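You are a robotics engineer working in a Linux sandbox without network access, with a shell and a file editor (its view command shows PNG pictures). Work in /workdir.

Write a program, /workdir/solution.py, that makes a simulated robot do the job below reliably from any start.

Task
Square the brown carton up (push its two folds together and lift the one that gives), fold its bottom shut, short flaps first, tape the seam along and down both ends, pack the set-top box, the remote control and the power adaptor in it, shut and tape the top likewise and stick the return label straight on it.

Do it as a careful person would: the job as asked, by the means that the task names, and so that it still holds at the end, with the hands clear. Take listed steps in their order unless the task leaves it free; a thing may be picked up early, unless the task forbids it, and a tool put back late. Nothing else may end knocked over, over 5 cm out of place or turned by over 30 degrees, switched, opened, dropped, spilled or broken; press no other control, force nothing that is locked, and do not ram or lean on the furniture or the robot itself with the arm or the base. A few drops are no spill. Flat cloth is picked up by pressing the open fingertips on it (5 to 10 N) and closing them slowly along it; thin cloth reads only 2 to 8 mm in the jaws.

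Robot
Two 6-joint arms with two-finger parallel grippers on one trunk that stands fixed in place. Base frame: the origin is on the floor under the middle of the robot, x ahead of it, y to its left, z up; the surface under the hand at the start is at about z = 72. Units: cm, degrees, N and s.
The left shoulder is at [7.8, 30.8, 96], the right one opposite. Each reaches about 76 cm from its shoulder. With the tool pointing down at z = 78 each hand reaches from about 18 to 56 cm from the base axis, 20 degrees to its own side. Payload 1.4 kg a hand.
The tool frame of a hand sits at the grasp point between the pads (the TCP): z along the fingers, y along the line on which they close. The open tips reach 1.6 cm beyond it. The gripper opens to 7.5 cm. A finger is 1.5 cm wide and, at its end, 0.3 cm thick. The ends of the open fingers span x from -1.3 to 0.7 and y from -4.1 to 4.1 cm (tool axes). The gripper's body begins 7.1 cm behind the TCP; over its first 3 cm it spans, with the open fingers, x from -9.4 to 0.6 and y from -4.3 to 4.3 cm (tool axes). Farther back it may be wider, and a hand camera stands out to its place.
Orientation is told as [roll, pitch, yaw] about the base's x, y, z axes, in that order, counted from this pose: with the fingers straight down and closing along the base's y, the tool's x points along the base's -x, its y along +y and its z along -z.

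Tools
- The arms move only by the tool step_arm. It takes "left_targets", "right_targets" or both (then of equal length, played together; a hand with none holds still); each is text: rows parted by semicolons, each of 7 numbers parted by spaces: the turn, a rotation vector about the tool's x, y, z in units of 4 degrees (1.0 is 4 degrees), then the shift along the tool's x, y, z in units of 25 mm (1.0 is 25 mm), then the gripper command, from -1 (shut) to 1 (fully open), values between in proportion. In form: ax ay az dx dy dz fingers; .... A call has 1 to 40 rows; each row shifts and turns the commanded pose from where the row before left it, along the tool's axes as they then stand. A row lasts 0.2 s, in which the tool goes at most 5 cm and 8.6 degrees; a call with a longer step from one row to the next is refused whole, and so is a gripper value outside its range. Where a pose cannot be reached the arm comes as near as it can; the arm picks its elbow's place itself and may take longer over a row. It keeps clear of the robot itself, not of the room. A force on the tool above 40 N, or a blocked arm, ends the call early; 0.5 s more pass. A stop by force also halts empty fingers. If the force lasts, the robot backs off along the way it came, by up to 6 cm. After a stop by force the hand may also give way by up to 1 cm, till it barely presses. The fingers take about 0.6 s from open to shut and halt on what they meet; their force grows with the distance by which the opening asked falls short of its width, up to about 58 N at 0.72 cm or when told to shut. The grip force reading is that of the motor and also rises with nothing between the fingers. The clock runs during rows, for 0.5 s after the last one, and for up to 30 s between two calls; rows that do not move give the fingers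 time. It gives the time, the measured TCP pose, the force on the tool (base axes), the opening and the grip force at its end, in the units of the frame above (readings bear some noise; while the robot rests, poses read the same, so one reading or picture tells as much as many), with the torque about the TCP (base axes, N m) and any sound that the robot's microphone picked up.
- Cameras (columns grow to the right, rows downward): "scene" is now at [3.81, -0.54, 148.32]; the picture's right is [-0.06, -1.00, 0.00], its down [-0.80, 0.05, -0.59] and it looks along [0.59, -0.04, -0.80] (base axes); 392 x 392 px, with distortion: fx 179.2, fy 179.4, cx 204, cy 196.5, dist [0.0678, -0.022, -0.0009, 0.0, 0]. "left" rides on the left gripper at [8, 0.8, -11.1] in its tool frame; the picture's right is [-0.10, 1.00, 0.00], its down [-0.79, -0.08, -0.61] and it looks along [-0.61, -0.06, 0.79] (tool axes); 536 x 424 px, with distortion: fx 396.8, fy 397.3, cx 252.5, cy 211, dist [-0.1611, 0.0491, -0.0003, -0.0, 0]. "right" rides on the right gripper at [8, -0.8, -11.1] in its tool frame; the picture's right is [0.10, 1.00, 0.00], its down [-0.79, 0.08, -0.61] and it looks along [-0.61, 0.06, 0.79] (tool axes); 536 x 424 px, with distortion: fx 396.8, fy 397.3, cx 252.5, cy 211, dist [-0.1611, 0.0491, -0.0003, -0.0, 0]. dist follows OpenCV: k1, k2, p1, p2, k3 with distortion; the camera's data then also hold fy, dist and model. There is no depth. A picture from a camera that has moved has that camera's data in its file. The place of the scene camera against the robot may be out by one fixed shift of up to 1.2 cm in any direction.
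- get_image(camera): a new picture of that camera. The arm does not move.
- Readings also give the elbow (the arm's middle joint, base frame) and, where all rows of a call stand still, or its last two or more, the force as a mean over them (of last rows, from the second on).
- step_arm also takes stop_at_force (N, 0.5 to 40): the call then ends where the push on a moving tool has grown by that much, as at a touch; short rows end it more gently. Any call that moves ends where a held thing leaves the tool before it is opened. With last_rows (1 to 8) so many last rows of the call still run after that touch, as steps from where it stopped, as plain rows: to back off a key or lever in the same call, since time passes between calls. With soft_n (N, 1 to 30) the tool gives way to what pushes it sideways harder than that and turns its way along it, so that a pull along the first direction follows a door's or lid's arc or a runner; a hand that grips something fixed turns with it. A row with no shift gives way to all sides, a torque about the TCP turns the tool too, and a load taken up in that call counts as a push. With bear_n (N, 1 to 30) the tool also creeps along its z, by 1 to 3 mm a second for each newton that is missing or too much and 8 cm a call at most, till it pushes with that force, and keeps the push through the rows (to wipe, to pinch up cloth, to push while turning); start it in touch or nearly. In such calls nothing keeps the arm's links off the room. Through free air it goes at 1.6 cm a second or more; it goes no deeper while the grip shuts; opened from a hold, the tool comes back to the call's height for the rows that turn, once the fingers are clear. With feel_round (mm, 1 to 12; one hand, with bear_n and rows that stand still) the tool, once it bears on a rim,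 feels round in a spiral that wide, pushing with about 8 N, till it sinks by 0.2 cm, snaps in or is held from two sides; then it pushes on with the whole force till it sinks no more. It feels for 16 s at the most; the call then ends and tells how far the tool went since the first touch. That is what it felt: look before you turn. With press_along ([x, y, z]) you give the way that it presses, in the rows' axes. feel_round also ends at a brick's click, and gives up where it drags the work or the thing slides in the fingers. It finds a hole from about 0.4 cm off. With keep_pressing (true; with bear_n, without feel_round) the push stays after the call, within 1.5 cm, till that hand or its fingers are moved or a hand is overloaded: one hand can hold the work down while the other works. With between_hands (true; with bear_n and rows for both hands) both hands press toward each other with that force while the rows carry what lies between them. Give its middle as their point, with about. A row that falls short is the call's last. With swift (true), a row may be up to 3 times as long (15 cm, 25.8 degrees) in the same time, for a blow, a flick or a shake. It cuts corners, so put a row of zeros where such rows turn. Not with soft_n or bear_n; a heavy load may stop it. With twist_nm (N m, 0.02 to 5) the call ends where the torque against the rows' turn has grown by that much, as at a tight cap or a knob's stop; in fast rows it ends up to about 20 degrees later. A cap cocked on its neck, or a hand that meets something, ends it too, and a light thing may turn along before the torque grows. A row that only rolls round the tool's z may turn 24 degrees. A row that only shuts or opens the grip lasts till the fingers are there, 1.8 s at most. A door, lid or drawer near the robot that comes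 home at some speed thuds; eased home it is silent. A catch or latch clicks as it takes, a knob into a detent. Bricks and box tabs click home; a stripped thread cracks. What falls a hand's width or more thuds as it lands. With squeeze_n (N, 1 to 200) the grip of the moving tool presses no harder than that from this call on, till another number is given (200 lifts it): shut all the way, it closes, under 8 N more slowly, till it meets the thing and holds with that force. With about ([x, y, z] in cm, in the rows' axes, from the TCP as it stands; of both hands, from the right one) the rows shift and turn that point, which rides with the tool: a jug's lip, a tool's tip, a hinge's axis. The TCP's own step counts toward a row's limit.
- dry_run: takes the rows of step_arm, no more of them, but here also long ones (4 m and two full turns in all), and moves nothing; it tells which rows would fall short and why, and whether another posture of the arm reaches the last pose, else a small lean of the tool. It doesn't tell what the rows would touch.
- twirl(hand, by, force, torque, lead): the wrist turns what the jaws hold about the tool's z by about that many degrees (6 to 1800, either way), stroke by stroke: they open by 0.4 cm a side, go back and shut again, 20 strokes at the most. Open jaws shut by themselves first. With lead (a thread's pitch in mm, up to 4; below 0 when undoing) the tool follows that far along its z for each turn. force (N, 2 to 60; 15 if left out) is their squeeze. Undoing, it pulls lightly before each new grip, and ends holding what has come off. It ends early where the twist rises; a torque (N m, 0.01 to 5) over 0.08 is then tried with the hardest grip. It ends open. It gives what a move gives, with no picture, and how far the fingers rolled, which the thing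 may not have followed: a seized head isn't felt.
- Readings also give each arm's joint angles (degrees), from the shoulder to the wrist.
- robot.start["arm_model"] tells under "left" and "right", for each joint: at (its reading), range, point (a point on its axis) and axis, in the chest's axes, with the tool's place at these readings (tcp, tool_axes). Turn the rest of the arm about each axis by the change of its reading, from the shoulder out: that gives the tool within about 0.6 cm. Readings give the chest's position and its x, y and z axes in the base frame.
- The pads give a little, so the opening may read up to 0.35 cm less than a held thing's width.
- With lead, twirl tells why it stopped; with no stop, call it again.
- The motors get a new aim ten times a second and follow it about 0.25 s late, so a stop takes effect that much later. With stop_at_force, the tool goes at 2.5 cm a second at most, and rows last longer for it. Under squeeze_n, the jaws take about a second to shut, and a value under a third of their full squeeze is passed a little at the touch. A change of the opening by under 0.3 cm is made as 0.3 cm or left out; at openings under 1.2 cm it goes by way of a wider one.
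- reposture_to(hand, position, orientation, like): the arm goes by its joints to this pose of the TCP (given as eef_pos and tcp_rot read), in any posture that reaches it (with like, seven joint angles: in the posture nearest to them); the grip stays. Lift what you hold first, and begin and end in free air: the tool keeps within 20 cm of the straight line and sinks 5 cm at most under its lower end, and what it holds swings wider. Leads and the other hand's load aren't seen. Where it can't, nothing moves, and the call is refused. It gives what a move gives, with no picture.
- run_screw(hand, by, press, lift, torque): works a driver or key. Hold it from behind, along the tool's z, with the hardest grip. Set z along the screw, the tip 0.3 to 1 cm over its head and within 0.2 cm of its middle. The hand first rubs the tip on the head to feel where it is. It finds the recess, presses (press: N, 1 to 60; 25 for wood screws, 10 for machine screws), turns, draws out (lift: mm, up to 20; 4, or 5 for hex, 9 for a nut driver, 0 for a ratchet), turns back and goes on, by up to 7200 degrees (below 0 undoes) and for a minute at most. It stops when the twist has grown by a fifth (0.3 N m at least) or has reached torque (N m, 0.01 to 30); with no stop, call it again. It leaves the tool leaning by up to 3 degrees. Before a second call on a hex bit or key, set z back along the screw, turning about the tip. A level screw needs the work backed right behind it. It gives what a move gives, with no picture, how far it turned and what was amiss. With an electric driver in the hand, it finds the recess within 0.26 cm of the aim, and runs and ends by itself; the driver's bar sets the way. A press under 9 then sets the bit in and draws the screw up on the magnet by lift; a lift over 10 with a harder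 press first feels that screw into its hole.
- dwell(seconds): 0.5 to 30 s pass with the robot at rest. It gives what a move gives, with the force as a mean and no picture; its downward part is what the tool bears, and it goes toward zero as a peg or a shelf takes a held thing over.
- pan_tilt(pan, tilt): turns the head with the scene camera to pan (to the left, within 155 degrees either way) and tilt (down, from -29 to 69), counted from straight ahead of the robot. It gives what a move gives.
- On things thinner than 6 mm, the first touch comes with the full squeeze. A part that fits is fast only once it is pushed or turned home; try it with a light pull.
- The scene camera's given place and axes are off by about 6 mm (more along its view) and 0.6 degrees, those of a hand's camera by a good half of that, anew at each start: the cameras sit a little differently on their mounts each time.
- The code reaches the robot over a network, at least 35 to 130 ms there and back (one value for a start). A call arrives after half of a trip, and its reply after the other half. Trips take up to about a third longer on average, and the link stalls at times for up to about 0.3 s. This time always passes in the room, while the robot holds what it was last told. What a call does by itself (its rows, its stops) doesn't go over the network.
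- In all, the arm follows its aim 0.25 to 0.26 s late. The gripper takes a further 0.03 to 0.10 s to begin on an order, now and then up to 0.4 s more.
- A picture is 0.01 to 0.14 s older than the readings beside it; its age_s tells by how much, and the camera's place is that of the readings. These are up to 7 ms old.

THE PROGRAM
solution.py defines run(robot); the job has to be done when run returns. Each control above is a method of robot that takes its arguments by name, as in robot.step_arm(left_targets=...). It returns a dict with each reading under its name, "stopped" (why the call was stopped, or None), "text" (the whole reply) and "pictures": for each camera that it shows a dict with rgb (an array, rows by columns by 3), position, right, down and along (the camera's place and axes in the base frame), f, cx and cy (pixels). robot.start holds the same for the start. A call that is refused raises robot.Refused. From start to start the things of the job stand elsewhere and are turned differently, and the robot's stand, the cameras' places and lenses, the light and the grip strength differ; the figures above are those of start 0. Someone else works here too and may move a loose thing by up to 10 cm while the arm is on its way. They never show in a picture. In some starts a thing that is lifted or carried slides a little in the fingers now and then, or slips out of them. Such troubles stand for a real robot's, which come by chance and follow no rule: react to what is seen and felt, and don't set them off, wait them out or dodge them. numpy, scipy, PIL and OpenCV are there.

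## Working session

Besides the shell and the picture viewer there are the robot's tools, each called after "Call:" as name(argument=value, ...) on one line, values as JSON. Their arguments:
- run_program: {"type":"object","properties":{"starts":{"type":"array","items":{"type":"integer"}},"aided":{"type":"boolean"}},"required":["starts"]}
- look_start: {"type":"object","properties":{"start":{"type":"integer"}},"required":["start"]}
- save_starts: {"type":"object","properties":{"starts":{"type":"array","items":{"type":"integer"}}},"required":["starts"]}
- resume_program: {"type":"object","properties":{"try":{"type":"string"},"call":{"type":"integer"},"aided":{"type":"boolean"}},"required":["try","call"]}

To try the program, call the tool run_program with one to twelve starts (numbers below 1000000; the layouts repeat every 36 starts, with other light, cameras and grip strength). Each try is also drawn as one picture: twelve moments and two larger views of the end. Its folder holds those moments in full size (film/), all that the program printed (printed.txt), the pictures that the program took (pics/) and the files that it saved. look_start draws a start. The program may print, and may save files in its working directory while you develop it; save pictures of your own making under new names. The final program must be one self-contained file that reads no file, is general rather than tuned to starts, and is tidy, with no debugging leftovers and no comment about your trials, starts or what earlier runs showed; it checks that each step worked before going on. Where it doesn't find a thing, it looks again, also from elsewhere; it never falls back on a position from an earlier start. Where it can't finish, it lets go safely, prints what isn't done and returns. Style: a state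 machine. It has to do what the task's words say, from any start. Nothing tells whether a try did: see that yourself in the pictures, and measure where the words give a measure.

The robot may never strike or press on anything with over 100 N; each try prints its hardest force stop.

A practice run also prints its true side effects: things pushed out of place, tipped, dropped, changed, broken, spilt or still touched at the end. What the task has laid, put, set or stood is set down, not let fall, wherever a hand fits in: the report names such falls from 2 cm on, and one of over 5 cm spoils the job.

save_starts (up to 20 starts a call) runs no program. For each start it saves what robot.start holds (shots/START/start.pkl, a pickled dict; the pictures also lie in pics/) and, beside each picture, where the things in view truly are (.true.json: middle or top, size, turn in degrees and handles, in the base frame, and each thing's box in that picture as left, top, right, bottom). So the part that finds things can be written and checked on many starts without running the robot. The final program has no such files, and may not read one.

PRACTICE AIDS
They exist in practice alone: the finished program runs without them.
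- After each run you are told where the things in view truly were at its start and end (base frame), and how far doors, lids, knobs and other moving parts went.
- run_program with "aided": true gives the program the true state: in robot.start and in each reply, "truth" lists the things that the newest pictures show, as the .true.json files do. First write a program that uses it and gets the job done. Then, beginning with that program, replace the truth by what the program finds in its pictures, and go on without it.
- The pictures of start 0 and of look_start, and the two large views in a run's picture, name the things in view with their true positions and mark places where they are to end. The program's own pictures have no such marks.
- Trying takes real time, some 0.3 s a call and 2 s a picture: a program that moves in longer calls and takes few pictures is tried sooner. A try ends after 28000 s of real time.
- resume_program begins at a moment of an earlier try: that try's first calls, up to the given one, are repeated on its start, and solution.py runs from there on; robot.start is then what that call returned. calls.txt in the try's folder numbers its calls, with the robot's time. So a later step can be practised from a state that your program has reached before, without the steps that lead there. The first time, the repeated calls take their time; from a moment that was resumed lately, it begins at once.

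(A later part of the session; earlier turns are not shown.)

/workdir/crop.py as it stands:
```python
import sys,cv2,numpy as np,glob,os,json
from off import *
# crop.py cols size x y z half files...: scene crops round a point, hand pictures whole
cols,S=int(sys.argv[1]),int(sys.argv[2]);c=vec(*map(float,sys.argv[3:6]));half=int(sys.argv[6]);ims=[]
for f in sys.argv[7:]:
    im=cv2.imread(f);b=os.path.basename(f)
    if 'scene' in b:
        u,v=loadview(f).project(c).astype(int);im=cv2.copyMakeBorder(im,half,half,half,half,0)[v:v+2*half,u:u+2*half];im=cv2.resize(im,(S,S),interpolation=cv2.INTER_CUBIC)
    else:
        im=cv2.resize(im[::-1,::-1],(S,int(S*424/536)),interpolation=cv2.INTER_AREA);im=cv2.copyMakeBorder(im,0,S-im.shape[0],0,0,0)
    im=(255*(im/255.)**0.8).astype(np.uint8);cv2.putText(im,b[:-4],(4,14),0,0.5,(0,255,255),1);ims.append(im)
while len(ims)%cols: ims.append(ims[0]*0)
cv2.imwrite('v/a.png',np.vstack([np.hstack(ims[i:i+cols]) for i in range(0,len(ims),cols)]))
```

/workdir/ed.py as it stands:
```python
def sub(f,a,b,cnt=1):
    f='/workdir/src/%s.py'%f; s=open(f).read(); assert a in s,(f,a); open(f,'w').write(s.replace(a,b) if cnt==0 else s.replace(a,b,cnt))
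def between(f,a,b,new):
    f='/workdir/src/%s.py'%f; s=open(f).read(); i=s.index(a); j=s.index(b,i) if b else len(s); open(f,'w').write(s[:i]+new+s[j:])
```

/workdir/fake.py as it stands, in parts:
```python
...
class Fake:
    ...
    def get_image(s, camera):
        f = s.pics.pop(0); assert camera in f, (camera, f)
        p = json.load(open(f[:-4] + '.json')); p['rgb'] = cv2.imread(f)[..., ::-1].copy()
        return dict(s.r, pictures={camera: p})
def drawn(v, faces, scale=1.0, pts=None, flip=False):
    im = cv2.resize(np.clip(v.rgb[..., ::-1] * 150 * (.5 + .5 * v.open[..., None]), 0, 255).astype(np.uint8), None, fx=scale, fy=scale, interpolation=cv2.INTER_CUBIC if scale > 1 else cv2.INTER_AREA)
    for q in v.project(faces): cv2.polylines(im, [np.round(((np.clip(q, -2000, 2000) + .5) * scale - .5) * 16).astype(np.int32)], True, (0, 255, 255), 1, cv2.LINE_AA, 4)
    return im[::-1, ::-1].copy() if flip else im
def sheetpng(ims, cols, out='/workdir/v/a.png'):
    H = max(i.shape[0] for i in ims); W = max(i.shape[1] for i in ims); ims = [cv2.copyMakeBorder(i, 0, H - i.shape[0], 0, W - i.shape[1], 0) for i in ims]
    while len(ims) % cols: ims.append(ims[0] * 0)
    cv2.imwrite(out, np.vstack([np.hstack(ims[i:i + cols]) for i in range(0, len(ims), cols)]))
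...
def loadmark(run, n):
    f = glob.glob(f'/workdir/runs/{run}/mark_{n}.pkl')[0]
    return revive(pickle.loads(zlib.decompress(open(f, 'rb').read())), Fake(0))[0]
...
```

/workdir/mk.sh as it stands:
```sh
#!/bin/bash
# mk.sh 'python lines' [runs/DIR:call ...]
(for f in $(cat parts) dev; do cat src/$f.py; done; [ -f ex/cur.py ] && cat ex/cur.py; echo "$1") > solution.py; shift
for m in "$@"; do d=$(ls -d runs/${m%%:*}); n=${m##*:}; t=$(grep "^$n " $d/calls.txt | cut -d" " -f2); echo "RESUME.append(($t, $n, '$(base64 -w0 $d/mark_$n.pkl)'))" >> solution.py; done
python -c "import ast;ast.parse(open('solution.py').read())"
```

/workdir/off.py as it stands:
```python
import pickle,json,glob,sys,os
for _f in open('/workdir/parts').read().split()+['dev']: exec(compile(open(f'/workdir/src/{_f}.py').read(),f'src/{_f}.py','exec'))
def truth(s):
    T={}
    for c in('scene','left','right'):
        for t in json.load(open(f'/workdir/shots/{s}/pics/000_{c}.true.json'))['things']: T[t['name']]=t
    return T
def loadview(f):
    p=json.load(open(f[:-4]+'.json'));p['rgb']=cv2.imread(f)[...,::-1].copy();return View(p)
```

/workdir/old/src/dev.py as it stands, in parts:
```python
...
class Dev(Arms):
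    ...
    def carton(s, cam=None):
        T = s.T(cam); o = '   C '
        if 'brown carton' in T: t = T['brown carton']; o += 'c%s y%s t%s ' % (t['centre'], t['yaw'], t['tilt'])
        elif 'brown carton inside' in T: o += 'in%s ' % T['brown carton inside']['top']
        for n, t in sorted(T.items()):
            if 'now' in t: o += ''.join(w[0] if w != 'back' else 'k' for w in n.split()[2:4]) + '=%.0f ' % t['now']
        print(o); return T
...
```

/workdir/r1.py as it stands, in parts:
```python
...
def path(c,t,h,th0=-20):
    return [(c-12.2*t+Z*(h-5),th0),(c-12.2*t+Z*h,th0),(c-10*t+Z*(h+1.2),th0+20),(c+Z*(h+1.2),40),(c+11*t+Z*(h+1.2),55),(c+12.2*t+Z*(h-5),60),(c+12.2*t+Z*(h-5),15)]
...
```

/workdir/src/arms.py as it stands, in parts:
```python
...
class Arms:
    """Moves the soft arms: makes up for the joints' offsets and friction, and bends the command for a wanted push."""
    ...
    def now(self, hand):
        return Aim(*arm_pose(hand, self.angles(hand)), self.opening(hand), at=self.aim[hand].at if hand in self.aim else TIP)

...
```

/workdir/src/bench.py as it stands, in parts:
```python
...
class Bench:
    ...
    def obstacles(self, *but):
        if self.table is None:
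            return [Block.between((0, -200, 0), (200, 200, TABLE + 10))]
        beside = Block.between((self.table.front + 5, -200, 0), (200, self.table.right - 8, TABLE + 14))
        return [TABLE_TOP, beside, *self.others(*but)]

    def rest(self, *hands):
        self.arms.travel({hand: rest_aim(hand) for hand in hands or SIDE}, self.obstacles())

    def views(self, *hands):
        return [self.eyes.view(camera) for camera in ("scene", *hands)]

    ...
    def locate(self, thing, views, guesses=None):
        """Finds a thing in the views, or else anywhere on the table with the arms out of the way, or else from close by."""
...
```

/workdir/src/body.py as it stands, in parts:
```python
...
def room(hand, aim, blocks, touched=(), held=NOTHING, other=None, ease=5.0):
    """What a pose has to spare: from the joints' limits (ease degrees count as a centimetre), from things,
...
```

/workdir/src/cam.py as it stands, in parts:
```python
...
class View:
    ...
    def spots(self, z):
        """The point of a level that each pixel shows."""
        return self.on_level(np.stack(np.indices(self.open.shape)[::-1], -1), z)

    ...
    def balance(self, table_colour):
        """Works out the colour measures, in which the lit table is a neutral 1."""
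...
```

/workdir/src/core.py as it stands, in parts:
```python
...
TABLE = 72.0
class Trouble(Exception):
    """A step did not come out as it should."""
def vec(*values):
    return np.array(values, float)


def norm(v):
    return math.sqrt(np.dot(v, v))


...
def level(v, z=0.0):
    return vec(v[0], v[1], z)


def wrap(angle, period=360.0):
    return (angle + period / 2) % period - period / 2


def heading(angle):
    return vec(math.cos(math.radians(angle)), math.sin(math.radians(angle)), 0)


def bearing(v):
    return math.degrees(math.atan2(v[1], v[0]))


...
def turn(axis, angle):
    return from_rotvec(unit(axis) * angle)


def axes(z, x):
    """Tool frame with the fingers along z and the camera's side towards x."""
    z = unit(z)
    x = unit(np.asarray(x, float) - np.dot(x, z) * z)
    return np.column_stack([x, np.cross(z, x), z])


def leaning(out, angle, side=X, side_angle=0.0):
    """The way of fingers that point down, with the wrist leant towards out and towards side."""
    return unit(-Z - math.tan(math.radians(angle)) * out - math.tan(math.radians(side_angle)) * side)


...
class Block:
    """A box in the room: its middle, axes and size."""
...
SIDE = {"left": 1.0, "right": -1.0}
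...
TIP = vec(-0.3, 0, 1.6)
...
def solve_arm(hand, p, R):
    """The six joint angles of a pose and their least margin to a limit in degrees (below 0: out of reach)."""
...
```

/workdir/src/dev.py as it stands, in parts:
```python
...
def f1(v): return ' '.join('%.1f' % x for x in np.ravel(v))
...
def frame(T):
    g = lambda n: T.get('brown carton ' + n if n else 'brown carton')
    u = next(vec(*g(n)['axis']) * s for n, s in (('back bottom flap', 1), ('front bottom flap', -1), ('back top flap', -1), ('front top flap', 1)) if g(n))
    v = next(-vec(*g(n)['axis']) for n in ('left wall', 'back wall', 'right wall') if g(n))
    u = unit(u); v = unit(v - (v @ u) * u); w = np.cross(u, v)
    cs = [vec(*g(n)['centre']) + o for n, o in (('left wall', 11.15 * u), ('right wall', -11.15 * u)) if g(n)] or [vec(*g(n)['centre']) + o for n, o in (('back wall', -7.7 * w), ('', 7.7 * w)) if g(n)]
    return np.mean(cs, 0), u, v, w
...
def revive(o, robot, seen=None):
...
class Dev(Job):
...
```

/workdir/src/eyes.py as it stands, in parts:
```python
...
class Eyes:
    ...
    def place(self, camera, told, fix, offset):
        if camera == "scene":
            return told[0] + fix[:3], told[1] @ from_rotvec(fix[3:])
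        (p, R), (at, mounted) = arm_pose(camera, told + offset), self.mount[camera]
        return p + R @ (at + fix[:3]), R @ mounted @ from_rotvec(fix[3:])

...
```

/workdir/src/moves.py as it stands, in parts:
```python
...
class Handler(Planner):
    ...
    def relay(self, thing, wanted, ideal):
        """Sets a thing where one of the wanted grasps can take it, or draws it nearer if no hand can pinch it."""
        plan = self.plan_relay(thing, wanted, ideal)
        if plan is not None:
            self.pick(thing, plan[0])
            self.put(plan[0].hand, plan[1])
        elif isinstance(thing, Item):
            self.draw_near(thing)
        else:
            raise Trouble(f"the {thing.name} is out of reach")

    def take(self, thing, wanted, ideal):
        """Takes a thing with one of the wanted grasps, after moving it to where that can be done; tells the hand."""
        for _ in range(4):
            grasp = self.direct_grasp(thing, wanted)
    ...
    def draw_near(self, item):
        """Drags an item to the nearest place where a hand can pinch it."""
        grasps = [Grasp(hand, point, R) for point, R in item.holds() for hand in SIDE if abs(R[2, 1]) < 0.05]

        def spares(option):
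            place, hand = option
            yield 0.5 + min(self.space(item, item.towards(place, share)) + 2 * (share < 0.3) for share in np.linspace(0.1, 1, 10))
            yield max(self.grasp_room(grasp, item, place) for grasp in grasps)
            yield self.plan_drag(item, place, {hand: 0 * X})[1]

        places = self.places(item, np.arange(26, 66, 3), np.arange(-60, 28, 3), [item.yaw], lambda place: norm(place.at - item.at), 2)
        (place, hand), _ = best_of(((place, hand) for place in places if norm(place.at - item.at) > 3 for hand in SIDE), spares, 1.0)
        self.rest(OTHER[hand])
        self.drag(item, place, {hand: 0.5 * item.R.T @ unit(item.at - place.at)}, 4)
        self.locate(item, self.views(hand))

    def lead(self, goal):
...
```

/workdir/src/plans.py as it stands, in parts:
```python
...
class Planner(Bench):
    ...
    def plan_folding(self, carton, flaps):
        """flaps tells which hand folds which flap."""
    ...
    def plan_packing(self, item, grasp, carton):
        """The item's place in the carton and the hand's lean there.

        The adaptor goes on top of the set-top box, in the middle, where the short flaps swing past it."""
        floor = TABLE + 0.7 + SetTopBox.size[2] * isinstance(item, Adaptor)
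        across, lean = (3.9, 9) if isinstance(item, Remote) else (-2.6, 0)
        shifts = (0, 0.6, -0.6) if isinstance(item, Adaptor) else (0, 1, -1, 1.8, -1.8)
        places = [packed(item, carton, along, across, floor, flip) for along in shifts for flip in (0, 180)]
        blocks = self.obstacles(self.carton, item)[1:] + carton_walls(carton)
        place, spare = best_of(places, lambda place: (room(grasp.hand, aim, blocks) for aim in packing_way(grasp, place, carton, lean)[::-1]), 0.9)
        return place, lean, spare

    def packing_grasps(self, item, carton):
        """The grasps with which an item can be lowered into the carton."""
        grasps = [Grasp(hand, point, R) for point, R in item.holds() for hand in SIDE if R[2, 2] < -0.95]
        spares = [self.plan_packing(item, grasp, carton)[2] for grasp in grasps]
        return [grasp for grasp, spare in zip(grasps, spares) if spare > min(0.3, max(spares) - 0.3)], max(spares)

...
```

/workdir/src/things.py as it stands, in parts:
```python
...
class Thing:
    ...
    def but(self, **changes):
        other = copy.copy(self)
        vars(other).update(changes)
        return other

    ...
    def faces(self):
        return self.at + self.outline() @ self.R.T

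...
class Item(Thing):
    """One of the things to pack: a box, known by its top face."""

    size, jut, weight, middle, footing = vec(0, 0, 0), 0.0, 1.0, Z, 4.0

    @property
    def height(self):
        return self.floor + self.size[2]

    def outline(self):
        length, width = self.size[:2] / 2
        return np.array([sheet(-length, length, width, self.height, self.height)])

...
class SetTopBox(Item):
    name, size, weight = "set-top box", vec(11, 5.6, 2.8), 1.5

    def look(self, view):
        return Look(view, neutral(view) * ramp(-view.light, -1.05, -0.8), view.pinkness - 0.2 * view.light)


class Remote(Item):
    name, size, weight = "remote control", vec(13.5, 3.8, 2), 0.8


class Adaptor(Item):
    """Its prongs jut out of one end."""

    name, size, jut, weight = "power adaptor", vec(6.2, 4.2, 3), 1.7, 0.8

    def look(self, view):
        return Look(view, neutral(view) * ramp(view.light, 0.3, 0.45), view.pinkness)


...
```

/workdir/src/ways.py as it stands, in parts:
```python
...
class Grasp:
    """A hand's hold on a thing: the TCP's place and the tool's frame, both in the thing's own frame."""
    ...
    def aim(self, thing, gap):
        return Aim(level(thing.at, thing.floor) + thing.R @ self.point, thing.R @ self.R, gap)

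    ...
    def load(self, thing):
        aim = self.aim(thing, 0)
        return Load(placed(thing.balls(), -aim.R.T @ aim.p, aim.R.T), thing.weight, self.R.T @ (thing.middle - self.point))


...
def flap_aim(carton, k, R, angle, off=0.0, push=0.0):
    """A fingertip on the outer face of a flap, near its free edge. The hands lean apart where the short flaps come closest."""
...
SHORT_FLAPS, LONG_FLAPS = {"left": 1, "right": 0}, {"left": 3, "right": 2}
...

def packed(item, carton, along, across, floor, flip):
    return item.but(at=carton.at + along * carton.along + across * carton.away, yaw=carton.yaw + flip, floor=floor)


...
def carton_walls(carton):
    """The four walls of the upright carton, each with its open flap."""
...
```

```bash
cd /workdir && cat > t_spots.py <<'E'
from fake import *
NAMES={'tape gun':'blue tape gun','label feeder':'return label','label':'return label'}
def records(run):
    n,S=pickle.load(open(f'runs/{run}/spots.pkl','rb')); pics=sorted(glob.glob(f'runs/{run}/pics/*.png'),key=lambda f:int(os.path.basename(f).split('_')[0]))
    for b in S:
        r=revive(pickle.loads(zlib.decompress(b)),None); r['pics']=pics[-n:] if n else []; r['run']=run; yield r
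def views_of(r):
    out=[]
    for shot,at,R,op,col in r['views']:
        v=loadview(r['pics'][shot]); v.at,v.R=at,R; v.open=np.unpackbits(op)[:v.open.size].reshape(v.open.shape)>0; v.balance(col); out.append(v)
    return out
def error(r,t=None):
    t=t or r['found']; T=r['T']
    try:
        if isinstance(t,FlatCarton):
            q=T['brown carton inside']; d=t.at-vec(*q['top'])-4.2*heading(q['yaw']+90)-7.5*heading(q['yaw']); y=wrap(t.yaw-q['yaw'],180)
        elif isinstance(t,Carton):
            c,u,v,w=frame(T); d=t.centre-c; y=wrap(t.yaw-bearing(u),180)
        elif isinstance(t,Gun):
            q=T['blue tape gun']; d=t.at-vec(*q['centre']); y=wrap(t.yaw-q['yaw'],180)
        else:
            q=T[NAMES.get(t.name,t.name)]; d=t.at-vec(*q['centre']); y=wrap(t.yaw-q['yaw']-90*isinstance(t,Label),180)
    except Exception: return None
    d=level(d)-r['gauge']; return np.r_[(t.R.T@d)[:2],y]
if __name__=='__main__':
    lim=float(sys.argv[1]); by=collections.defaultdict(list)
    for run in sys.argv[2:]:
        for k,r in enumerate(records(run)):
            e=error(r)
            if e is None or r['state']=='survey': continue
            t=r['found']; key=(t.name[:7]+str(getattr(t,'tumbles','')),'far' if len(r['views'])==1 else 'near')
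            if r['quality']>=0.5: by[key].append(e)
            if key[1]=='near' and (norm(e[:2])>lim or abs(e[2])>4*lim) or r['quality']<0.5: print(run,k,r['n'],r['state'],*key,f1(e),'q%.2f'%r['quality'])
    for key,E in sorted(by.items()): E=np.array(E); print(*key,len(E),'mean',f1(E.mean(0)),'sd',f1(E.std(0)),'max',f1(np.abs(E).max(0)))
E
python t_spots.py 0.9 111_start4 107_start4 107_start1
```

```text
111_start4 2 293 pack set-top near 1.0 -0.2 -3.2 q0.89
111_start4 3 298 pack set-top near 0.9 -0.3 -1.7 q0.84
111_start4 11 357 pack remote  near -1.4 0.3 0.1 q0.96
111_start4 12 361 pack remote  near -1.4 0.3 0.5 q0.95
111_start4 16 384 pack power a near 1.2 -0.6 2.2 q0.84
111_start4 17 387 pack power a near 1.5 -0.7 0.4 q0.77
107_start4 39 261 tumble carton1 near -0.3 0.1 4.1 q0.95
107_start4 47 292 pack set-top near 0.9 -0.2 -2.7 q0.89
107_start4 48 292 pack power a near 6.6 -10.4 -80.2 q0.76
107_start4 52 304 pack set-top near 1.0 -0.2 -1.9 q0.89
107_start4 53 304 pack power a near 5.8 -11.0 -75.3 q0.78
107_start4 57 316 pack set-top near 1.0 -0.3 -2.4 q0.89
107_start4 58 316 pack power a near -10.6 -4.2 19.2 q0.75
carton far 8 mean -0.0 0.0 -0.6 sd 0.1 0.1 0.4 max 0.1 0.1 1.1
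carton near 4 mean -0.1 0.0 -0.3 sd 0.0 0.1 0.4 max 0.2 0.1 1.0
carton0 far 4 mean 0.1 -0.1 0.4 sd 0.1 0.0 0.1 max 0.1 0.2 0.6
carton0 near 2 mean -0.1 -0.2 0.2 sd 0.1 0.0 0.2 max 0.3 0.2 0.4
carton1 far 17 mean -0.0 -0.1 1.4 sd 0.2 1.1 0.6 max 0.5 4.1 2.3
carton1 near 11 mean -0.0 -0.3 1.3 sd 0.3 0.3 1.4 max 0.6 0.7 4.1
carton2 far 2 mean -0.2 -2.4 2.5 sd 0.1 2.1 1.3 max 0.3 4.5 3.8
carton2 near 1 mean 0.1 -0.1 1.4 sd 0.0 0.0 0.0 max 0.1 0.1 1.4
carton3 far 13 mean 0.1 -0.1 1.9 sd 0.0 0.1 0.7 max 0.2 0.2 2.8
carton3 near 9 mean 0.1 -0.1 2.5 sd 0.0 0.2 0.9 max 0.2 0.4 3.6
power a far 3 mean 0.8 0.0 1.9 sd 0.0 0.0 1.4 max 0.8 0.1 3.3
power a near 7 mean 0.9 -3.9 -19.1 sd 5.2 4.5 37.6 max 10.6 11.0 80.2
remote  far 1 mean -0.1 -0.1 1.0 sd 0.0 0.0 0.0 max 0.1 0.1 1.0
remote  near 4 mean -0.9 0.2 0.3 sd 0.5 0.1 0.3 max 1.4 0.3 0.8
set-top far 4 mean -0.1 0.1 0.4 sd 0.0 0.1 0.4 max 0.1 0.2 0.9
set-top near 7 mean 0.7 -0.3 -2.0 sd 0.4 0.1 0.8 max 1.0 0.4 3.2
tape gu near 10 mean -0.5 -0.2 -0.7 sd 0.2 0.1 1.6 max 0.8 0.3 3.0
```

```bash
cd /workdir && cat > /tmp/a.py <<'E'
from t_spots import *
R=list(records('111_start4')); ims=[]
for k in (11,12,3,17):
    r=R[k]; v=views_of(r)[-1]; ims.append(drawn(v,r['found'].faces(),0.6,flip=True)); print(k,f1(r['guesses'][0].at),f1(r['found'].at),f1(error(r,r['guesses'][0])),f1(v.at))
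sheetpng(ims,4)
E
python - < /tmp/a.py
```

```text
11 33.7 6.0 0.0 33.7 6.0 0.0 -1.4 0.4 0.0 40.3 0.9 92.5
12 33.7 6.0 0.0 33.6 5.9 0.0 -1.4 0.3 0.1 40.2 0.8 89.0
3 35.7 9.8 0.0 35.7 9.7 0.0 1.0 -0.2 -3.2 42.0 15.4 88.9
17 45.5 8.2 0.0 45.5 8.5 0.0 1.2 -0.6 2.2 40.3 17.8 87.2
```

View /workdir/v/a.png

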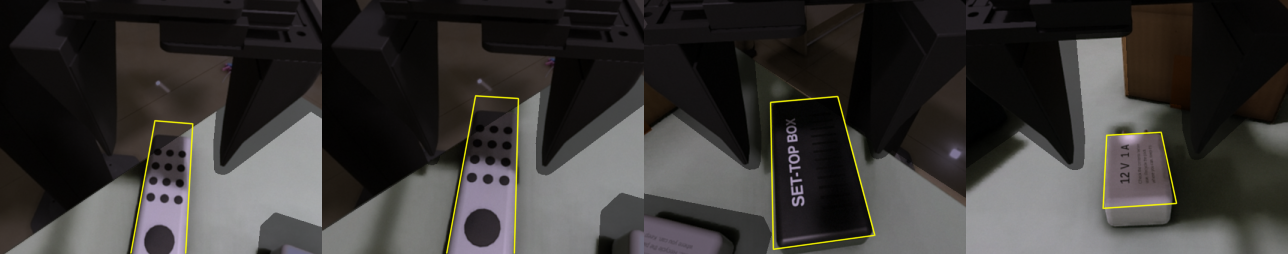

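```bash
cd /workdir && cat > /tmp/e.py <<'E'
from ed import *
sub('moves','''            raise Trouble(f"the {thing.name} is out of reach")

    def take(''','''            raise Trouble(f"the {thing.name} is out of reach")
        self.rest()
        self.locate(thing, self.views())

    def take(''')
sub('moves','''item.at - place.at)}, 4)
        self.locate(item, self.views(hand))
''','''item.at - place.at)}, 4)
''')
E
python - < /tmp/e.py; ./mk.sh "MOST_TROUBLES=2; AWAY=False" 111_start4:375 107_start1:134
```

```text
(no output)
```

Call:
resume_program(try="111_start4", call=375, aided=true)

```text
start 4: the program ran to its end; ended at 1229 s after 329 calls; force stops 0; side effects: none; picture: runs/112_start4/film.png
truly, at the start (base frame, cm): brown carton middle [49.0, -8.7, 72.2], turned -90.0 degrees; set-top box middle [35.7, 9.8, 73.4], turned -129.0 degrees; brown carton inside top [44.8, -8.7, 79.8], turned -90.0 degrees; remote control middle [52.6, 22.4, 73.0], turned 11.0 degrees; power adaptor middle [46.5, 7.4, 73.5], turned -59.0 degrees; return label middle [63.8, 12.8, 79.5], turned -90.0 degrees; brown carton front bottom flap middle [40.4, -8.7, 72.2], turned to 0.0 degrees (shut 90.0, open 0.0); brown carton left bottom flap middle [40.8, -5.2, 72.8], turned to 0.0 degrees (shut 90.0, open 0.0); brown carton back bottom flap middle [40.4, -23.7, 73.1], turned to 0.0 degrees (shut 90.0, open 0.0); brown carton left wall middle [49.0, -5.2, 72.8], turned to 2.0 degrees (shut 90.0, open 0.0); brown carton back wall middle [49.0, -23.7, 73.1], turned to 178.0 degrees (shut 90.0, open 0.0); brown carton front top flap middle [57.6, -8.7, 72.2], turned to 0.0 degrees (shut 90.0, open 0.0); brown carton left top flap middle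 [57.2, -5.2, 72.8], turned to 0.0 degrees (shut 90.0, open 0.0); brown carton back top flap middle [57.6, -23.7, 73.1], turned to 0.0 degrees (shut 90.0, open 0.0); blue tape gun middle [53.4, -46.8, 74.9], turned 10.0 degrees; label feeder middle [67.1, 12.8, 75.7], turned -90.0 degrees
truly, at the end (base frame, cm): return label middle [44.7, -16.7, 82.0], turned -130.0 degrees; blue tape gun middle [53.6, -46.7, 74.9], turned 9.0 degrees; brown carton back wall middle [41.9, -19.3, 77.0], turned to 91.6 degrees (shut 90.0, open 0.0); brown carton back top flap middle [44.5, -16.5, 81.8], turned to 90.0 degrees (shut 90.0, open 0.0)
truly, parts that move: brown carton front bottom flap turns from 90 (shut) to 0 (open) degrees: 0 at the start, 0 to 90.2 on the way, 90 at the end; brown carton left bottom flap turns from 90 (shut) to 0 (open) degrees: 0 at the start, 0 to 89.9 on the way, 89.7 at the end; brown carton back bottom flap turns from 90 (shut) to 0 (open) degrees: 0 at the start, 0 to 90.1 on the way, 90 at the end; brown carton left wall turns from 90 (shut) to 0 (open) degrees: 2 at the start, 2 to 88.4 on the way, 88.4 at the end; brown carton back wall turns from 90 (shut) to 0 (open) degrees: 178 at the start, 91.6 to 178 on the way, 91.6 at the end; brown carton front top flap turns from 90 (shut) to 0 (open) degrees: 0 at the start, -3.4 to 90.4 on the way, 90.1 at the end; brown carton left top flap turns from 90 (shut) to 0 (open) degrees: 0 at the start, 0 to 139.9 on the way, 89.8 at the end; brown carton back top flap turns from 90 (shut) to 0 (open) degrees: 0 at the start, 0 to 90.5 on the way, 90 at the end
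375 pack: T3 @46,-15,97 e[0.4 0.2 0.2 0.7] w88/90 f2,-0,-1,0 set[2.1 -3.1 2.0 -4] rem[2.0 3.1 1.7 -4] pow[0.2 -2.4 4.9 -0]
429 pack: T3 @46,-15,97 e[0.4 0.2 0.2 0.7] w88/90 f-,-0,-,0 set[2.1 -3.1 2.0 -4] rem[2.0 3.1 1.7 -4] pow[0.2 -2.4 4.9 -0]
lag1.9>140 430 fold_short: T3 @46,-15,99 e[-0.0 0.1 0.2 2.5] w88/90 f-,80,-,0
lag1.6>140 455 fold_short: T3 @46,-15,99 e[-0.2 0.1 0.2 3.1] w87/90 f-,93,-,0
STOP 509 row 2 (left hand): the arm was blocked
lag1.6>24 482 fold_long: T3 @46,-16,130 e[-1.0 -0.8 0.2 -2.8] w88/90 f-,93,-,1
lag-0.2>148 511 fold_short: T3 @47,-15,134 e[0.1 0.1 0.2 0.9] w88/90 f-,94,-,1
lag-0.1>90 536 fold_long: T3 @47,-15,135 e[0.6 -0.1 0.2 -1.1] w88/90 f-,94,-,53
#601 snap, rip; #602 snap; 559 tape: T3 @47,-15,140 e[0.1 0.1 0.2 1.8] w88/90 f-,94,-,90
613 peel; 629 stick; 664 press: L[-0.5 -3.9 5.0] y2 t0
681 return_gun; The carton is packed, taped and labelled.
```

```bash
cd /workdir && cat > ex/cur.py <<'E'
_mv = Arms.move
def move(s, ways, **o):
    r = _mv(s, ways, **o)
    if len(ways) == 2 and all(s.aim[h].push.any() for h in SIDE):
        j = s.job; c = j.carton; B = np.array([c.along, c.away, Z]); s.robot.get_image(camera='scene'); T = s.robot.T
        print(' | '.join('%s at[%s] d[%s] P%.0f' % (h[0], f1(B @ (s.now(h).tip - c.rim)), f1(B @ (s.now(h).tip - s.aim[h].tip)), norm(s.aim[h].push)) for h in SIDE), [T.get('brown carton %s top flap' % n, {}).get('now') for n in ('left', 'right', 'front', 'back')])
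    return r
Arms.move = move
_fs = Dev.fold_short
def fold_short(s): s.arms.job = s; return _fs(s)
Dev.fold_short = fold_short
E
./mk.sh "STOP_AT=['fold_long',('fold_short',2)]" 112_start4:430; rm ex/cur.py
```

```text
(no output)
```

Call:
resume_program(try="112_start4", call=430, aided=true)

```text
start 4: the program ran to its end; ended at 750 s after 36 calls; force stops 0; side effects: none; picture: runs/113_start4/film.png
truly, at the start (base frame, cm): brown carton middle [49.0, -8.7, 72.2], turned -90.0 degrees; set-top box middle [35.7, 9.8, 73.4], turned -129.0 degrees; brown carton inside top [44.8, -8.7, 79.8], turned -90.0 degrees; remote control middle [52.6, 22.4, 73.0], turned 11.0 degrees; power adaptor middle [46.5, 7.4, 73.5], turned -59.0 degrees; return label middle [63.8, 12.8, 79.5], turned -90.0 degrees; brown carton front bottom flap middle [40.4, -8.7, 72.2], turned to 0.0 degrees (shut 90.0, open 0.0); brown carton left bottom flap middle [40.8, -5.2, 72.8], turned to 0.0 degrees (shut 90.0, open 0.0); brown carton back bottom flap middle [40.4, -23.7, 73.1], turned to 0.0 degrees (shut 90.0, open 0.0); brown carton left wall middle [49.0, -5.2, 72.8], turned to 2.0 degrees (shut 90.0, open 0.0); brown carton back wall middle [49.0, -23.7, 73.1], turned to 178.0 degrees (shut 90.0, open 0.0); brown carton front top flap middle [57.6, -8.7, 72.2], turned to 0.0 degrees (shut 90.0, open 0.0); brown carton left top flap middle [57.2, -5.2, 72.8], turned to 0.0 degrees (shut 90.0, open 0.0); brown carton back top flap middle [57.6, -23.7, 73.1], turned to 0.0 degrees (shut 90.0, open 0.0); blue tape gun middle [53.4, -46.8, 74.9], turned 10.0 degrees; label feeder middle [67.1, 12.8, 75.7], turned -90.0 degrees
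truly, at the end (base frame, cm): brown carton middle [54.4, -13.3, 77.0], turned -84.0 degrees; set-top box middle [43.8, -12.6, 74.0], turned 93.0 degrees; remote control middle [50.0, -11.9, 73.7], turned 93.0 degrees; power adaptor middle [44.8, -14.4, 76.8], turned -83.0 degrees; return label middle [63.8, 12.8, 79.5], turned -90.0 degrees; blue tape gun middle [53.3, -53.8, 74.9], turned 27.0 degrees; brown carton back top flap middle [39.2, -15.6, 85.6], turned to 0.4 degrees (shut 90.0, open 0.0); brown carton right wall middle [48.0, -25.5, 77.0], turned to 87.4 degrees (shut 90.0, open 0.0); brown carton right bottom flap middle [47.4, -21.8, 72.5], turned to 89.7 degrees (shut 90.0, open 0.0)
truly, parts that move: brown carton front bottom flap turns from 90 (shut) to 0 (open) degrees: 0 at the start, 0 to 90.1 on the way, 90 at the end; brown carton left bottom flap turns from 90 (shut) to 0 (open) degrees: 0 at the start, 0 to 89.8 on the way, 89.7 at the end; brown carton back bottom flap turns from 90 (shut) to 0 (open) degrees: 0 at the start, 0 to 90.1 on the way, 90.1 at the end; brown carton left wall turns from 90 (shut) to 0 (open) degrees: 2 at the start, 2 to 87.5 on the way, 87.4 at the end; brown carton back wall turns from 90 (shut) to 0 (open) degrees: 178 at the start, 92.5 to 178 on the way, 92.6 at the end; brown carton front top flap turns from 90 (shut) to 0 (open) degrees: 0 at the start, -1.4 to 0 on the way, -1.3 at the end; brown carton left top flap turns from 90 (shut) to 0 (open) degrees: 0 at the start, 0 to 111.4 on the way, 63.7 at the end; brown carton back top flap turns from 90 (shut) to 0 (open) degrees: 0 at the start, 0 to 0.8 on the way, 0.4 at the end
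l at[10.5 -1.3 5.5] d[-0.6 0.0 0.1] P3 | r at[-10.9 -1.3 5.4] d[0.3 -0.0 -0.0] P3 [8.7, 6.8, -1.4, 0.2]
l at[9.6 -1.3 5.5] d[-0.8 -0.0 0.1] P5 | r at[-10.1 -1.4 5.4] d[0.3 -0.1 -0.0] P5 [16.1, 13.8, -1.4, 0.2]
l at[8.9 -1.3 5.2] d[-0.5 -0.0 -0.2] P6 | r at[-9.4 -1.4 5.2] d[0.1 -0.1 -0.2] P6 [23.7, 21.2, -1.4, 0.2]
l at[8.0 -1.4 4.7] d[-0.2 -0.1 -0.4] P6 | r at[-8.2 -1.5 4.5] d[-0.0 -0.2 -0.6] P6 [33.5, 34.6, -1.4, 0.2]
l at[7.0 -1.5 3.8] d[-0.1 -0.2 -0.4] P6 | r at[-7.2 -1.5 3.6] d[-0.1 -0.2 -0.6] P6 [46.2, 48.0, -1.3, 0.2]
l at[5.7 -1.4 1.8] d[-0.3 -0.1 -0.6] P6 | r at[-6.1 -1.5 1.8] d[-0.1 -0.2 -0.6] P6 [68.6, 69.2, -1.3, 0.2]
l at[5.5 -1.3 0.1] d[-0.2 -0.0 -0.5] P6 | r at[-5.8 -1.5 -0.0] d[-0.1 -0.2 -0.6] P6 [85.3, 88.7, -1.3, 0.2]
l at[6.0 -1.3 -2.4] d[0.4 0.0 -1.1] P6 | r at[-6.2 -1.5 -1.9] d[-0.6 -0.2 -0.6] P6 [111.0, 109.0, -1.3, 0.2]
l at[6.1 -1.3 -2.5] d[-0.1 0.0 0.5] P6 | r at[-7.1 -1.5 -3.6] d[-0.9 -0.2 -0.6] P6 [111.1, 129.4, -1.3, 0.2]
l at[6.2 -1.2 -2.5] d[-0.7 0.1 1.4] P7 | r at[-8.0 -1.5 -4.4] d[-1.1 -0.2 -0.5] P6 [111.2, 141.5, -1.3, 0.2]
l at[6.4 -1.2 -2.7] d[-1.1 0.1 1.8] P11 | r at[-8.2 -1.5 -4.5] d[-0.7 -0.2 -0.0] P6 [111.4, 143.3, -1.3, 0.3]
lag1.9>140 430 fold_short: T3 @46,-15,98 e[0.2 0.1 0.2 2.0] w87/90 f-,78,-,0
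Not done: shut and tape its top
```

```bash
cd /workdir && F=$(ls runs/113_start4/pics/*scene.png | tail -4); python crop.py 3 420 46 -12 84 45 $(echo $F | cut -d' ' -f1,3,4); cat > /tmp/a.py <<'E'
from fake import *
for run,n in (('112_start4',430),('112_start4',511),('107_start4',140)):
    j=loadmark(run,n); c=j.carton; fr,sp=j.plan_folding(c,SHORT_FLAPS); B=np.array([c.along,c.away,Z])
    for h,k in SHORT_FLAPS.items():
        a=flap_aim(c,k,fr[h],111); q=solve_arm(h,a.p,a.R)[0]
        print(run,n,h,'z',f1(B@fr[h][:,2]*10),'x',f1(B@fr[h][:,0]*10),'q',f1(q),'cam',f1(B@(a.p+a.R@(9.5,0,-9.8)-c.rim)),'palm',f1(B@(a.p+a.R@(-9.4,0,-7.1)-c.rim)))
E
python - < /tmp/a.py
```

```text
112_start4 430 left z -0.8 3.2 -9.4 x -0.3 -9.5 -3.2 q 45.4 56.3 58.5 45.9 99.1 52.6 cam 6.9 -14.3 6.1 palm 7.6 4.5 9.6
112_start4 430 right z 0.8 3.2 -9.4 x 0.3 -9.5 -3.2 q 9.0 28.7 107.0 24.8 81.2 5.1 cam -6.9 -14.3 6.1 palm -7.6 4.5 9.6
112_start4 511 left z -0.8 3.2 -9.4 x -0.3 -9.5 -3.2 q 52.6 61.7 47.5 61.8 109.4 92.9 cam 6.9 -14.3 6.1 palm 7.6 4.5 9.6
112_start4 511 right z 0.8 3.2 -9.4 x 0.3 -9.5 -3.2 q 7.4 39.1 89.1 40.6 71.8 -29.3 cam -6.9 -14.3 6.1 palm -7.6 4.5 9.6
107_start4 140 left z -0.8 3.2 -9.4 x -0.3 -9.5 -3.2 q 47.1 43.3 65.1 53.0 100.6 56.9 cam 6.9 -14.3 6.1 palm 7.6 4.5 9.6
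107_start4 140 right z 0.8 3.2 -9.4 x 0.3 -9.5 -3.2 q 12.3 17.4 105.0 38.0 81.4 5.5 cam -6.9 -14.3 6.1 palm -7.6 4.5 9.6
```

View /workdir/v/a.png

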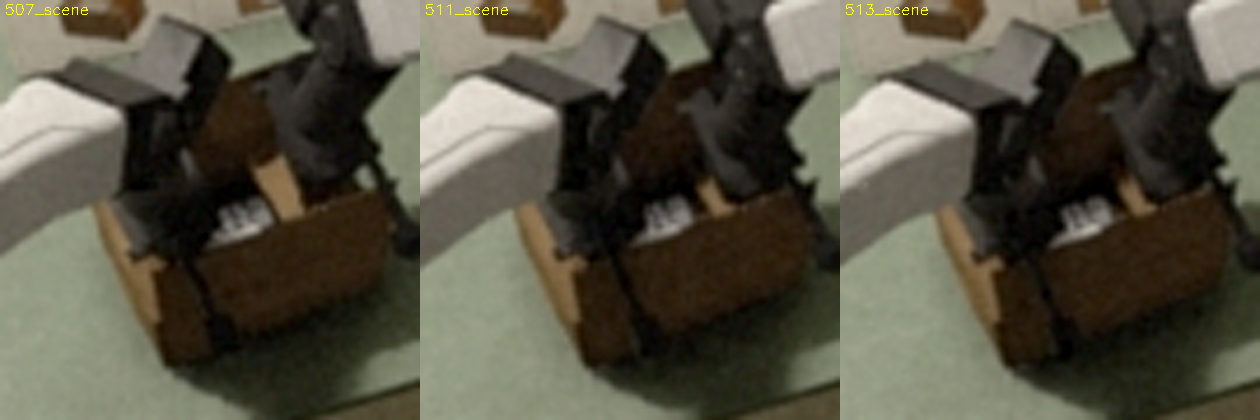

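```bash
cd /workdir && python - <<'E'
from t_spots import *
print(truth(4)['power adaptor'])
for r in records('112_start4'):
    T=r['T']
    if 'power adaptor' in T and isinstance(r['found'],Carton):
        try: c,u,v,w=frame(T)
        except Exception: continue
        u=u*np.sign(u@r['found'].along); a=T['power adaptor']; print(r['n'],r['state'],f1(np.array([u,np.cross(u,Z),Z])@(vec(*a['centre'])-c)),a['yaw'],a.get('tilt'),T.get('brown carton left top flap',{}).get('now'),T.get('brown carton left top flap',{}).get('centre'))
R=list(records('111_start4')); ims=[]
for k in (16,17,19,20):
    v=views_of(R[k])[-1]; ims.append(drawn(v,np.zeros((0,4,3)),0.6,flip=True))
sheetpng(ims,4)
E
```

```text
{'name': 'power adaptor', 'centre': [46.5, 7.4, 73.5], 'size': [7.9, 4.2, 3.0], 'yaw': -59.0, 'tilt': 0, 'foot_top_z': [72.0, 75.0], 'box': [432, 145, 521, 211]}
377 pack 21.7 2.1 -3.5 -59.0 0 None None
421 pack -0.1 -0.0 15.5 -83.0 0 0.2 [45.6, -3.3, 85.2]
431 fold_short 0.3 -1.9 -0.1 -83.0 3 None None
438 fold_short 0.3 -2.0 -0.1 -83.0 3 1.5 [45.6, -3.4, 85.2]
456 fold_short 0.2 -2.0 -0.2 -83.0 3 None None
463 fold_short 0.2 -2.0 -0.2 -83.0 3 63.4 [46.1, -6.7, 83.1]
483 fold_long 0.1 -2.1 -0.2 -83.0 3 None None
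489 fold_long 0.1 -2.0 -0.2 -83.0 3 66.7 [46.2, -6.8, 82.9]
495 fold_long 0.2 -2.0 -0.2 -52.0 3 None None
502 fold_long 0.2 -2.0 -0.2 -52.0 3 66.7 [41.9, -8.7, 82.9]
512 fold_short 0.0 -1.9 -0.2 -46.0 3 None None
519 fold_short 0.0 -2.0 -0.2 -46.0 3 66.8 [42.2, -8.4, 82.9]
537 fold_long 0.0 -2.0 -0.2 -46.0 3 None None
544 fold_long 0.0 -2.0 -0.2 -46.0 3 84.8 [42.4, -8.6, 81.8]
```

View /workdir/v/a.png

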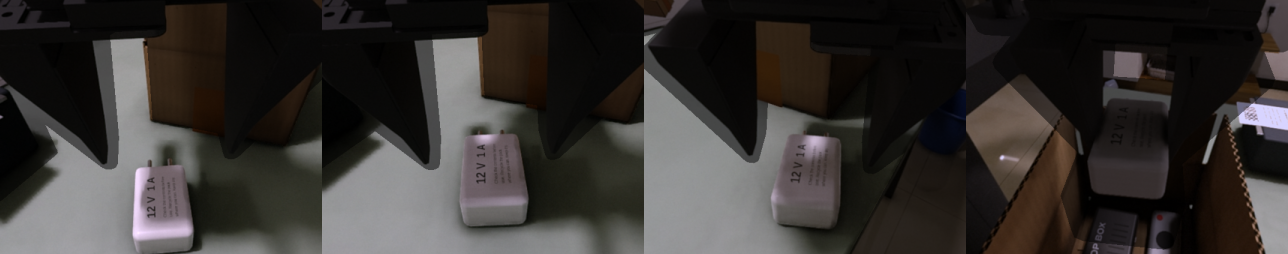

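```bash
cd /workdir && cat > /tmp/a.py <<'E'
from fake import *
j=loadmark('111_start4',375); c=j.carton; it=j.items[2]
bl=j.obstacles(c,it)[1:]+carton_walls(c)
for lean in (6,12,17,22):
  R=axes(leaning(X,lean),X); depth=min(2.0,3-0.45-abs(R[2,0])); p=(3-depth)*Z+0.8*R[0,2]*X-R@TIP
  for h in SIDE:
    g=Grasp(h,p,R); r=[]
    for across in (-3.2,-2.6,-2,-1.4,-0.8):
        r.append(max(min(room(h,g.aim(packed(it,c,0,across,75.5,f),5).but(u*Z),bl) for u in (0,1,2,4,6,10)) for f in (90,270)))
    print(lean,h,f1(r))
E
python - < /tmp/a.py
```

```text
6 left -10.4 -10.7 -11.1 -11.5 -11.9
6 right 0.9 0.7 0.2 -0.4 -0.5
12 left -10.6 -10.9 -11.3 -11.7 -12.1
12 right 1.1 0.7 0.3 0.2 0.2
17 left -9.2 -9.5 -9.9 -10.3 -10.6
17 right 0.9 1.3 0.8 0.2 -0.3
22 left -7.8 -8.1 -8.5 -8.8 -9.2
22 right 0.1 0.7 1.0 0.7 0.5
```

```bash
cd /workdir && cat > /tmp/e.py <<'E'
from ed import *
between('plans','''        """The item's place in the carton and the hand's lean there.''','''        blocks = self.obstacles(self.carton, item)[1:] + carton_walls''','''        """The item's place in the carton and the hand's lean there."""
        across, up, yaw, lean = item.berth
        shifts = (0, 0.6, -0.6) if up else (0, 1, -1, 1.8, -1.8)
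        places = [packed(item, carton, along, across, TABLE + 0.7 + up, yaw + flip) for along in shifts for flip in (0, 180)]
''')
sub('things','''    """One of the things to pack: a box, known by its top face."""
''','''    """One of the things to pack: a box, known by its top face.

    Its berth in the carton is told by how far across and up it lies, its turn, and the lean of the hand that puts it there."""
''')
sub('things','''name, size, weight = "set-top box", vec(11, 5.6, 2.8), 1.5''','''name, size, weight, berth = "set-top box", vec(11, 5.6, 2.8), 1.5, (-2.6, 0, 0, 0)''')
sub('things','''name, size, weight = "remote control", vec(13.5, 3.8, 2), 0.8''','''name, size, weight, berth = "remote control", vec(13.5, 3.8, 2), 0.8, (3.9, 0, 0, 9)''')
sub('things','''    """Its prongs jut out of one end."""

    name, size, jut, weight = "power adaptor", vec(6.2, 4.2, 3), 1.7, 0.8''','''    """Its prongs jut out of one end. It goes crosswise on top of the set-top box, where the short flaps swing past it."""

    name, size, jut, weight, berth = "power adaptor", vec(6.2, 4.2, 3), 1.7, 0.8, (-2.3, 2.8, 90, 0)''')
sub('ways','''def packed(item, carton, along, across, floor, flip):
    return item.but(at=carton.at + along * carton.along + across * carton.away, yaw=carton.yaw + flip, floor=floor)''','''def packed(item, carton, along, across, floor, yaw):
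    return item.but(at=carton.at + along * carton.along + across * carton.away, yaw=carton.yaw + yaw, floor=floor)''')
E
python - < /tmp/e.py; cat > /tmp/a.py <<'E'
from fake import *
j=loadmark('111_start4',375); c=j.carton; it=j.items[2]
G,s=j.packing_grasps(it,c)
for g in G: print(g.hand,f1(g.R[:,2]*10),f1(g.R[0,0]),'%.1f'%j.plan_packing(it,g,c)[2])
E
python - < /tmp/a.py;  (python t_dry.py 1 4 0 7 > /tmp/d1 &  python t_dry.py 2 3 5 8 > /tmp/d2; wait); cat /tmp/d1 /tmp/d2 | sed 's/ ~[0-9.]*//g' | awk -F'|' '{print substr($1,1,2),$12,"|",$13,"|",$14,"|",$15, $NF}'
```

```text
right -2.1 -0.0 -9.8 1.0 0.4
right 2.1 0.0 -9.8 -1.0 0.4
right -2.1 -1.4 -9.7 1.0 0.4
right 2.1 -1.4 -9.7 -1.0 0.4
right -2.1 1.4 -9.7 1.0 0.4
right 2.1 1.4 -9.7 -1.0 0.4
1   t45,-15,95/1.3 |  |  R0/0.8 P0.6 |  drag3 L12/2.0>32,2 R0/2.5 P0.7  9s 838s
4   t45,-15,95/1.3 |  |  L0/1.6>35,4 R0/1.7 P0.6 |  L12/1.7>35,6 R0/1.4 P0.7  9s 830s
0   t45,-19,95/1.3 |  |  R0/1.1 P0.6 |  L0/0.4>39,2 R0/2.5 P0.7  9s 824s
7   t45,-15,95/1.3 |  |  R14/0.6 P0.8 |  L25/1.2>40,4 R0/1.2 P0.7  10s 832s
2   t45,-15,95/1.3 |  |  R0/1.7 P0.6 |  L0/1.8>26,2 R8/1.9 P0.9  19s 807s
3   t45,-15,95/1.3 |  |  L40/2.5>34,4 R0/1.4 P0.6 |  L40/2.5>37,4 R12/1.5 P0.3  9s 854s
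5   t45,-17,95/1.3 |  |  R0/0.9 P0.6 |  R14/0.2 P0.8  9s 829s
8   t39,-23,95/1.3 |  |  R0/2.5 P0.6 |  L0/1.1>35,2 R0/2.5 P0.7  34s 850s
```

```bash
cd /workdir && cat > /tmp/e.py <<'E'
from ed import *
between('ways','''    """The four walls of the upright carton''',None,'''    """The four walls of the upright carton, each with its open flap. The long flaps yield a little."""
    blocks = []
    for k in range(4):
        hinge, out, length = carton.hinge(k)
        thickness, width, aside = (3.3, carton.WIDTH, 1.5) if k < 2 else (0.3, carton.LENGTH, 0.9)
        middle = hinge + (length - carton.DEPTH) / 2 * Z + aside * out
        blocks.append(Block(middle, (thickness, width, length + carton.DEPTH), turn(Z, bearing(out))))
    return blocks
''')
E
python - < /tmp/e.py; (python t_dry.py 1 4 0 7 > /tmp/d1 &  python t_dry.py 2 3 5 8 > /tmp/d2; wait); cat /tmp/d1 /tmp/d2 | sed 's/ ~[0-9.]*//g' | awk -F'|' '{print substr($1,1,2),$14,"|",$15,"|",$16, $NF}'; ./mk.sh "MOST_TROUBLES=2; AWAY=False; STOP_AT='tape'" 111_start4:375 107_start1:134
```

```text
1   R0/0.8 P0.6 |  drag3 L12/2.0>32,2 R0/2.5 P0.7 |  L0/1.0>38,4 R12/1.0 P0.4  10s 838s
4   L0/1.6>35,4 R0/1.7 P0.6 |  L12/1.7>35,6 R0/1.4 P0.7 |  R14/0.6 P0.4  9s 830s
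0   R0/1.1 P0.6 |  L0/0.4>39,2 R0/2.5 P0.7 |  drag7 R14/1.4 P0.4  9s 824s
7   R14/0.6 P0.8 |  L25/1.2>40,4 R0/1.2 P0.7 |  L55/1.7>40,8 R12/1.3 P0.4  10s 832s
2   R0/1.7 P0.6 |  L0/1.8>26,2 R8/1.9 P0.9 |  R12/1.5 P0.4  20s 807s
3   L40/2.5>34,4 R0/1.4 P0.6 |  L40/2.5>37,4 R12/1.5 P0.3 |  L12/1.1>34,6 R14/1.5 P0.4  9s 854s
5   R0/0.9 P0.6 |  R14/0.2 P0.8 |  drag3 L25/1.2>38,2 R12/1.1 P0.4  9s 829s
8   R0/2.5 P0.6 |  L0/1.1>35,2 R0/2.5 P0.7 |  L26/0.8>38,2 R12/2.1 P0.4  33s 850s
```

Call:
resume_program(try="111_start4", call=375, aided=true)

```text
start 4: the program ran to its end; ended at 811 s after 94 calls; force stops 0; side effects: none; picture: runs/114_start4/film.png
truly, at the start (base frame, cm): brown carton middle [49.0, -8.7, 72.2], turned -90.0 degrees; set-top box middle [35.7, 9.8, 73.4], turned -129.0 degrees; brown carton inside top [44.8, -8.7, 79.8], turned -90.0 degrees; remote control middle [52.6, 22.4, 73.0], turned 11.0 degrees; power adaptor middle [46.5, 7.4, 73.5], turned -59.0 degrees; return label middle [63.8, 12.8, 79.5], turned -90.0 degrees; brown carton front bottom flap middle [40.4, -8.7, 72.2], turned to 0.0 degrees (shut 90.0, open 0.0); brown carton left bottom flap middle [40.8, -5.2, 72.8], turned to 0.0 degrees (shut 90.0, open 0.0); brown carton back bottom flap middle [40.4, -23.7, 73.1], turned to 0.0 degrees (shut 90.0, open 0.0); brown carton left wall middle [49.0, -5.2, 72.8], turned to 2.0 degrees (shut 90.0, open 0.0); brown carton back wall middle [49.0, -23.7, 73.1], turned to 178.0 degrees (shut 90.0, open 0.0); brown carton front top flap middle [57.6, -8.7, 72.2], turned to 0.0 degrees (shut 90.0, open 0.0); brown carton left top flap middle [57.2, -5.2, 72.8], turned to 0.0 degrees (shut 90.0, open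 0.0); brown carton back top flap middle [57.6, -23.7, 73.1], turned to 0.0 degrees (shut 90.0, open 0.0); blue tape gun middle [53.4, -46.8, 74.9], turned 10.0 degrees; label feeder middle [67.1, 12.8, 75.7], turned -90.0 degrees
truly, at the end (base frame, cm): brown carton middle [52.4, -9.9, 77.0], turned -51.0 degrees; remote control middle [48.0, -11.0, 73.7], turned 126.0 degrees; return label middle [63.8, 12.8, 79.5], turned -90.0 degrees; blue tape gun middle [53.3, -53.8, 74.9], turned 27.0 degrees; brown carton back top flap middle [43.0, -17.9, 84.1], turned to 53.3 degrees (shut 90.0, open 0.0); brown carton back wall middle [40.6, -19.8, 77.0], turned to 91.4 degrees (shut 90.0, open 0.0); brown carton right top flap middle [51.0, -20.6, 81.5], turned to 88.9 degrees (shut 90.0, open 0.0)
truly, parts that move: brown carton front bottom flap turns from 90 (shut) to 0 (open) degrees: 0 at the start, 0 to 90.1 on the way, 90 at the end; brown carton left bottom flap turns from 90 (shut) to 0 (open) degrees: 0 at the start, 0 to 89.8 on the way, 89.7 at the end; brown carton back bottom flap turns from 90 (shut) to 0 (open) degrees: 0 at the start, 0 to 90.1 on the way, 90.1 at the end; brown carton left wall turns from 90 (shut) to 0 (open) degrees: 2 at the start, 2 to 88.6 on the way, 88.6 at the end; brown carton back wall turns from 90 (shut) to 0 (open) degrees: 178 at the start, 91.4 to 178 on the way, 91.4 at the end; brown carton front top flap turns from 90 (shut) to 0 (open) degrees: 0 at the start, -1.4 to 90.3 on the way, 53.2 at the end; brown carton left top flap turns from 90 (shut) to 0 (open) degrees: 0 at the start, 0 to 139.9 on the way, 88.2 at the end; brown carton back top flap turns from 90 (shut) to 0 (open) degrees: 0 at the start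, 0 to 90.3 on the way, 53.3 at the end
375 pack: T3 @46,-15,98 e[0.1 0.1 0.2 1.4] w88/90 f0,-0,-1,1 set[2.2 -2.9 2.0 -5] rem[1.9 3.4 1.7 -5] pow[-0.7 -1.1 4.8 89]
406 pack: T3 @46,-15,98 e[0.2 0.1 0.2 1.4] w88/90 f-,-0,-,1 set[2.2 -2.9 2.0 -5] rem[1.9 3.4 1.7 -5] pow[-0.7 -1.1 4.8 89]
lag-0.2>148 407 fold_short: T3 @46,-15,98 e[0.1 0.1 0.2 1.9] w87/90 f-,89,-,0
lag-0.0>90 434 fold_long: T3 @46,-15,130 e[0.1 0.0 0.2 1.7] w89/90 f-,89,-,53
Not done: shut and tape its top
```

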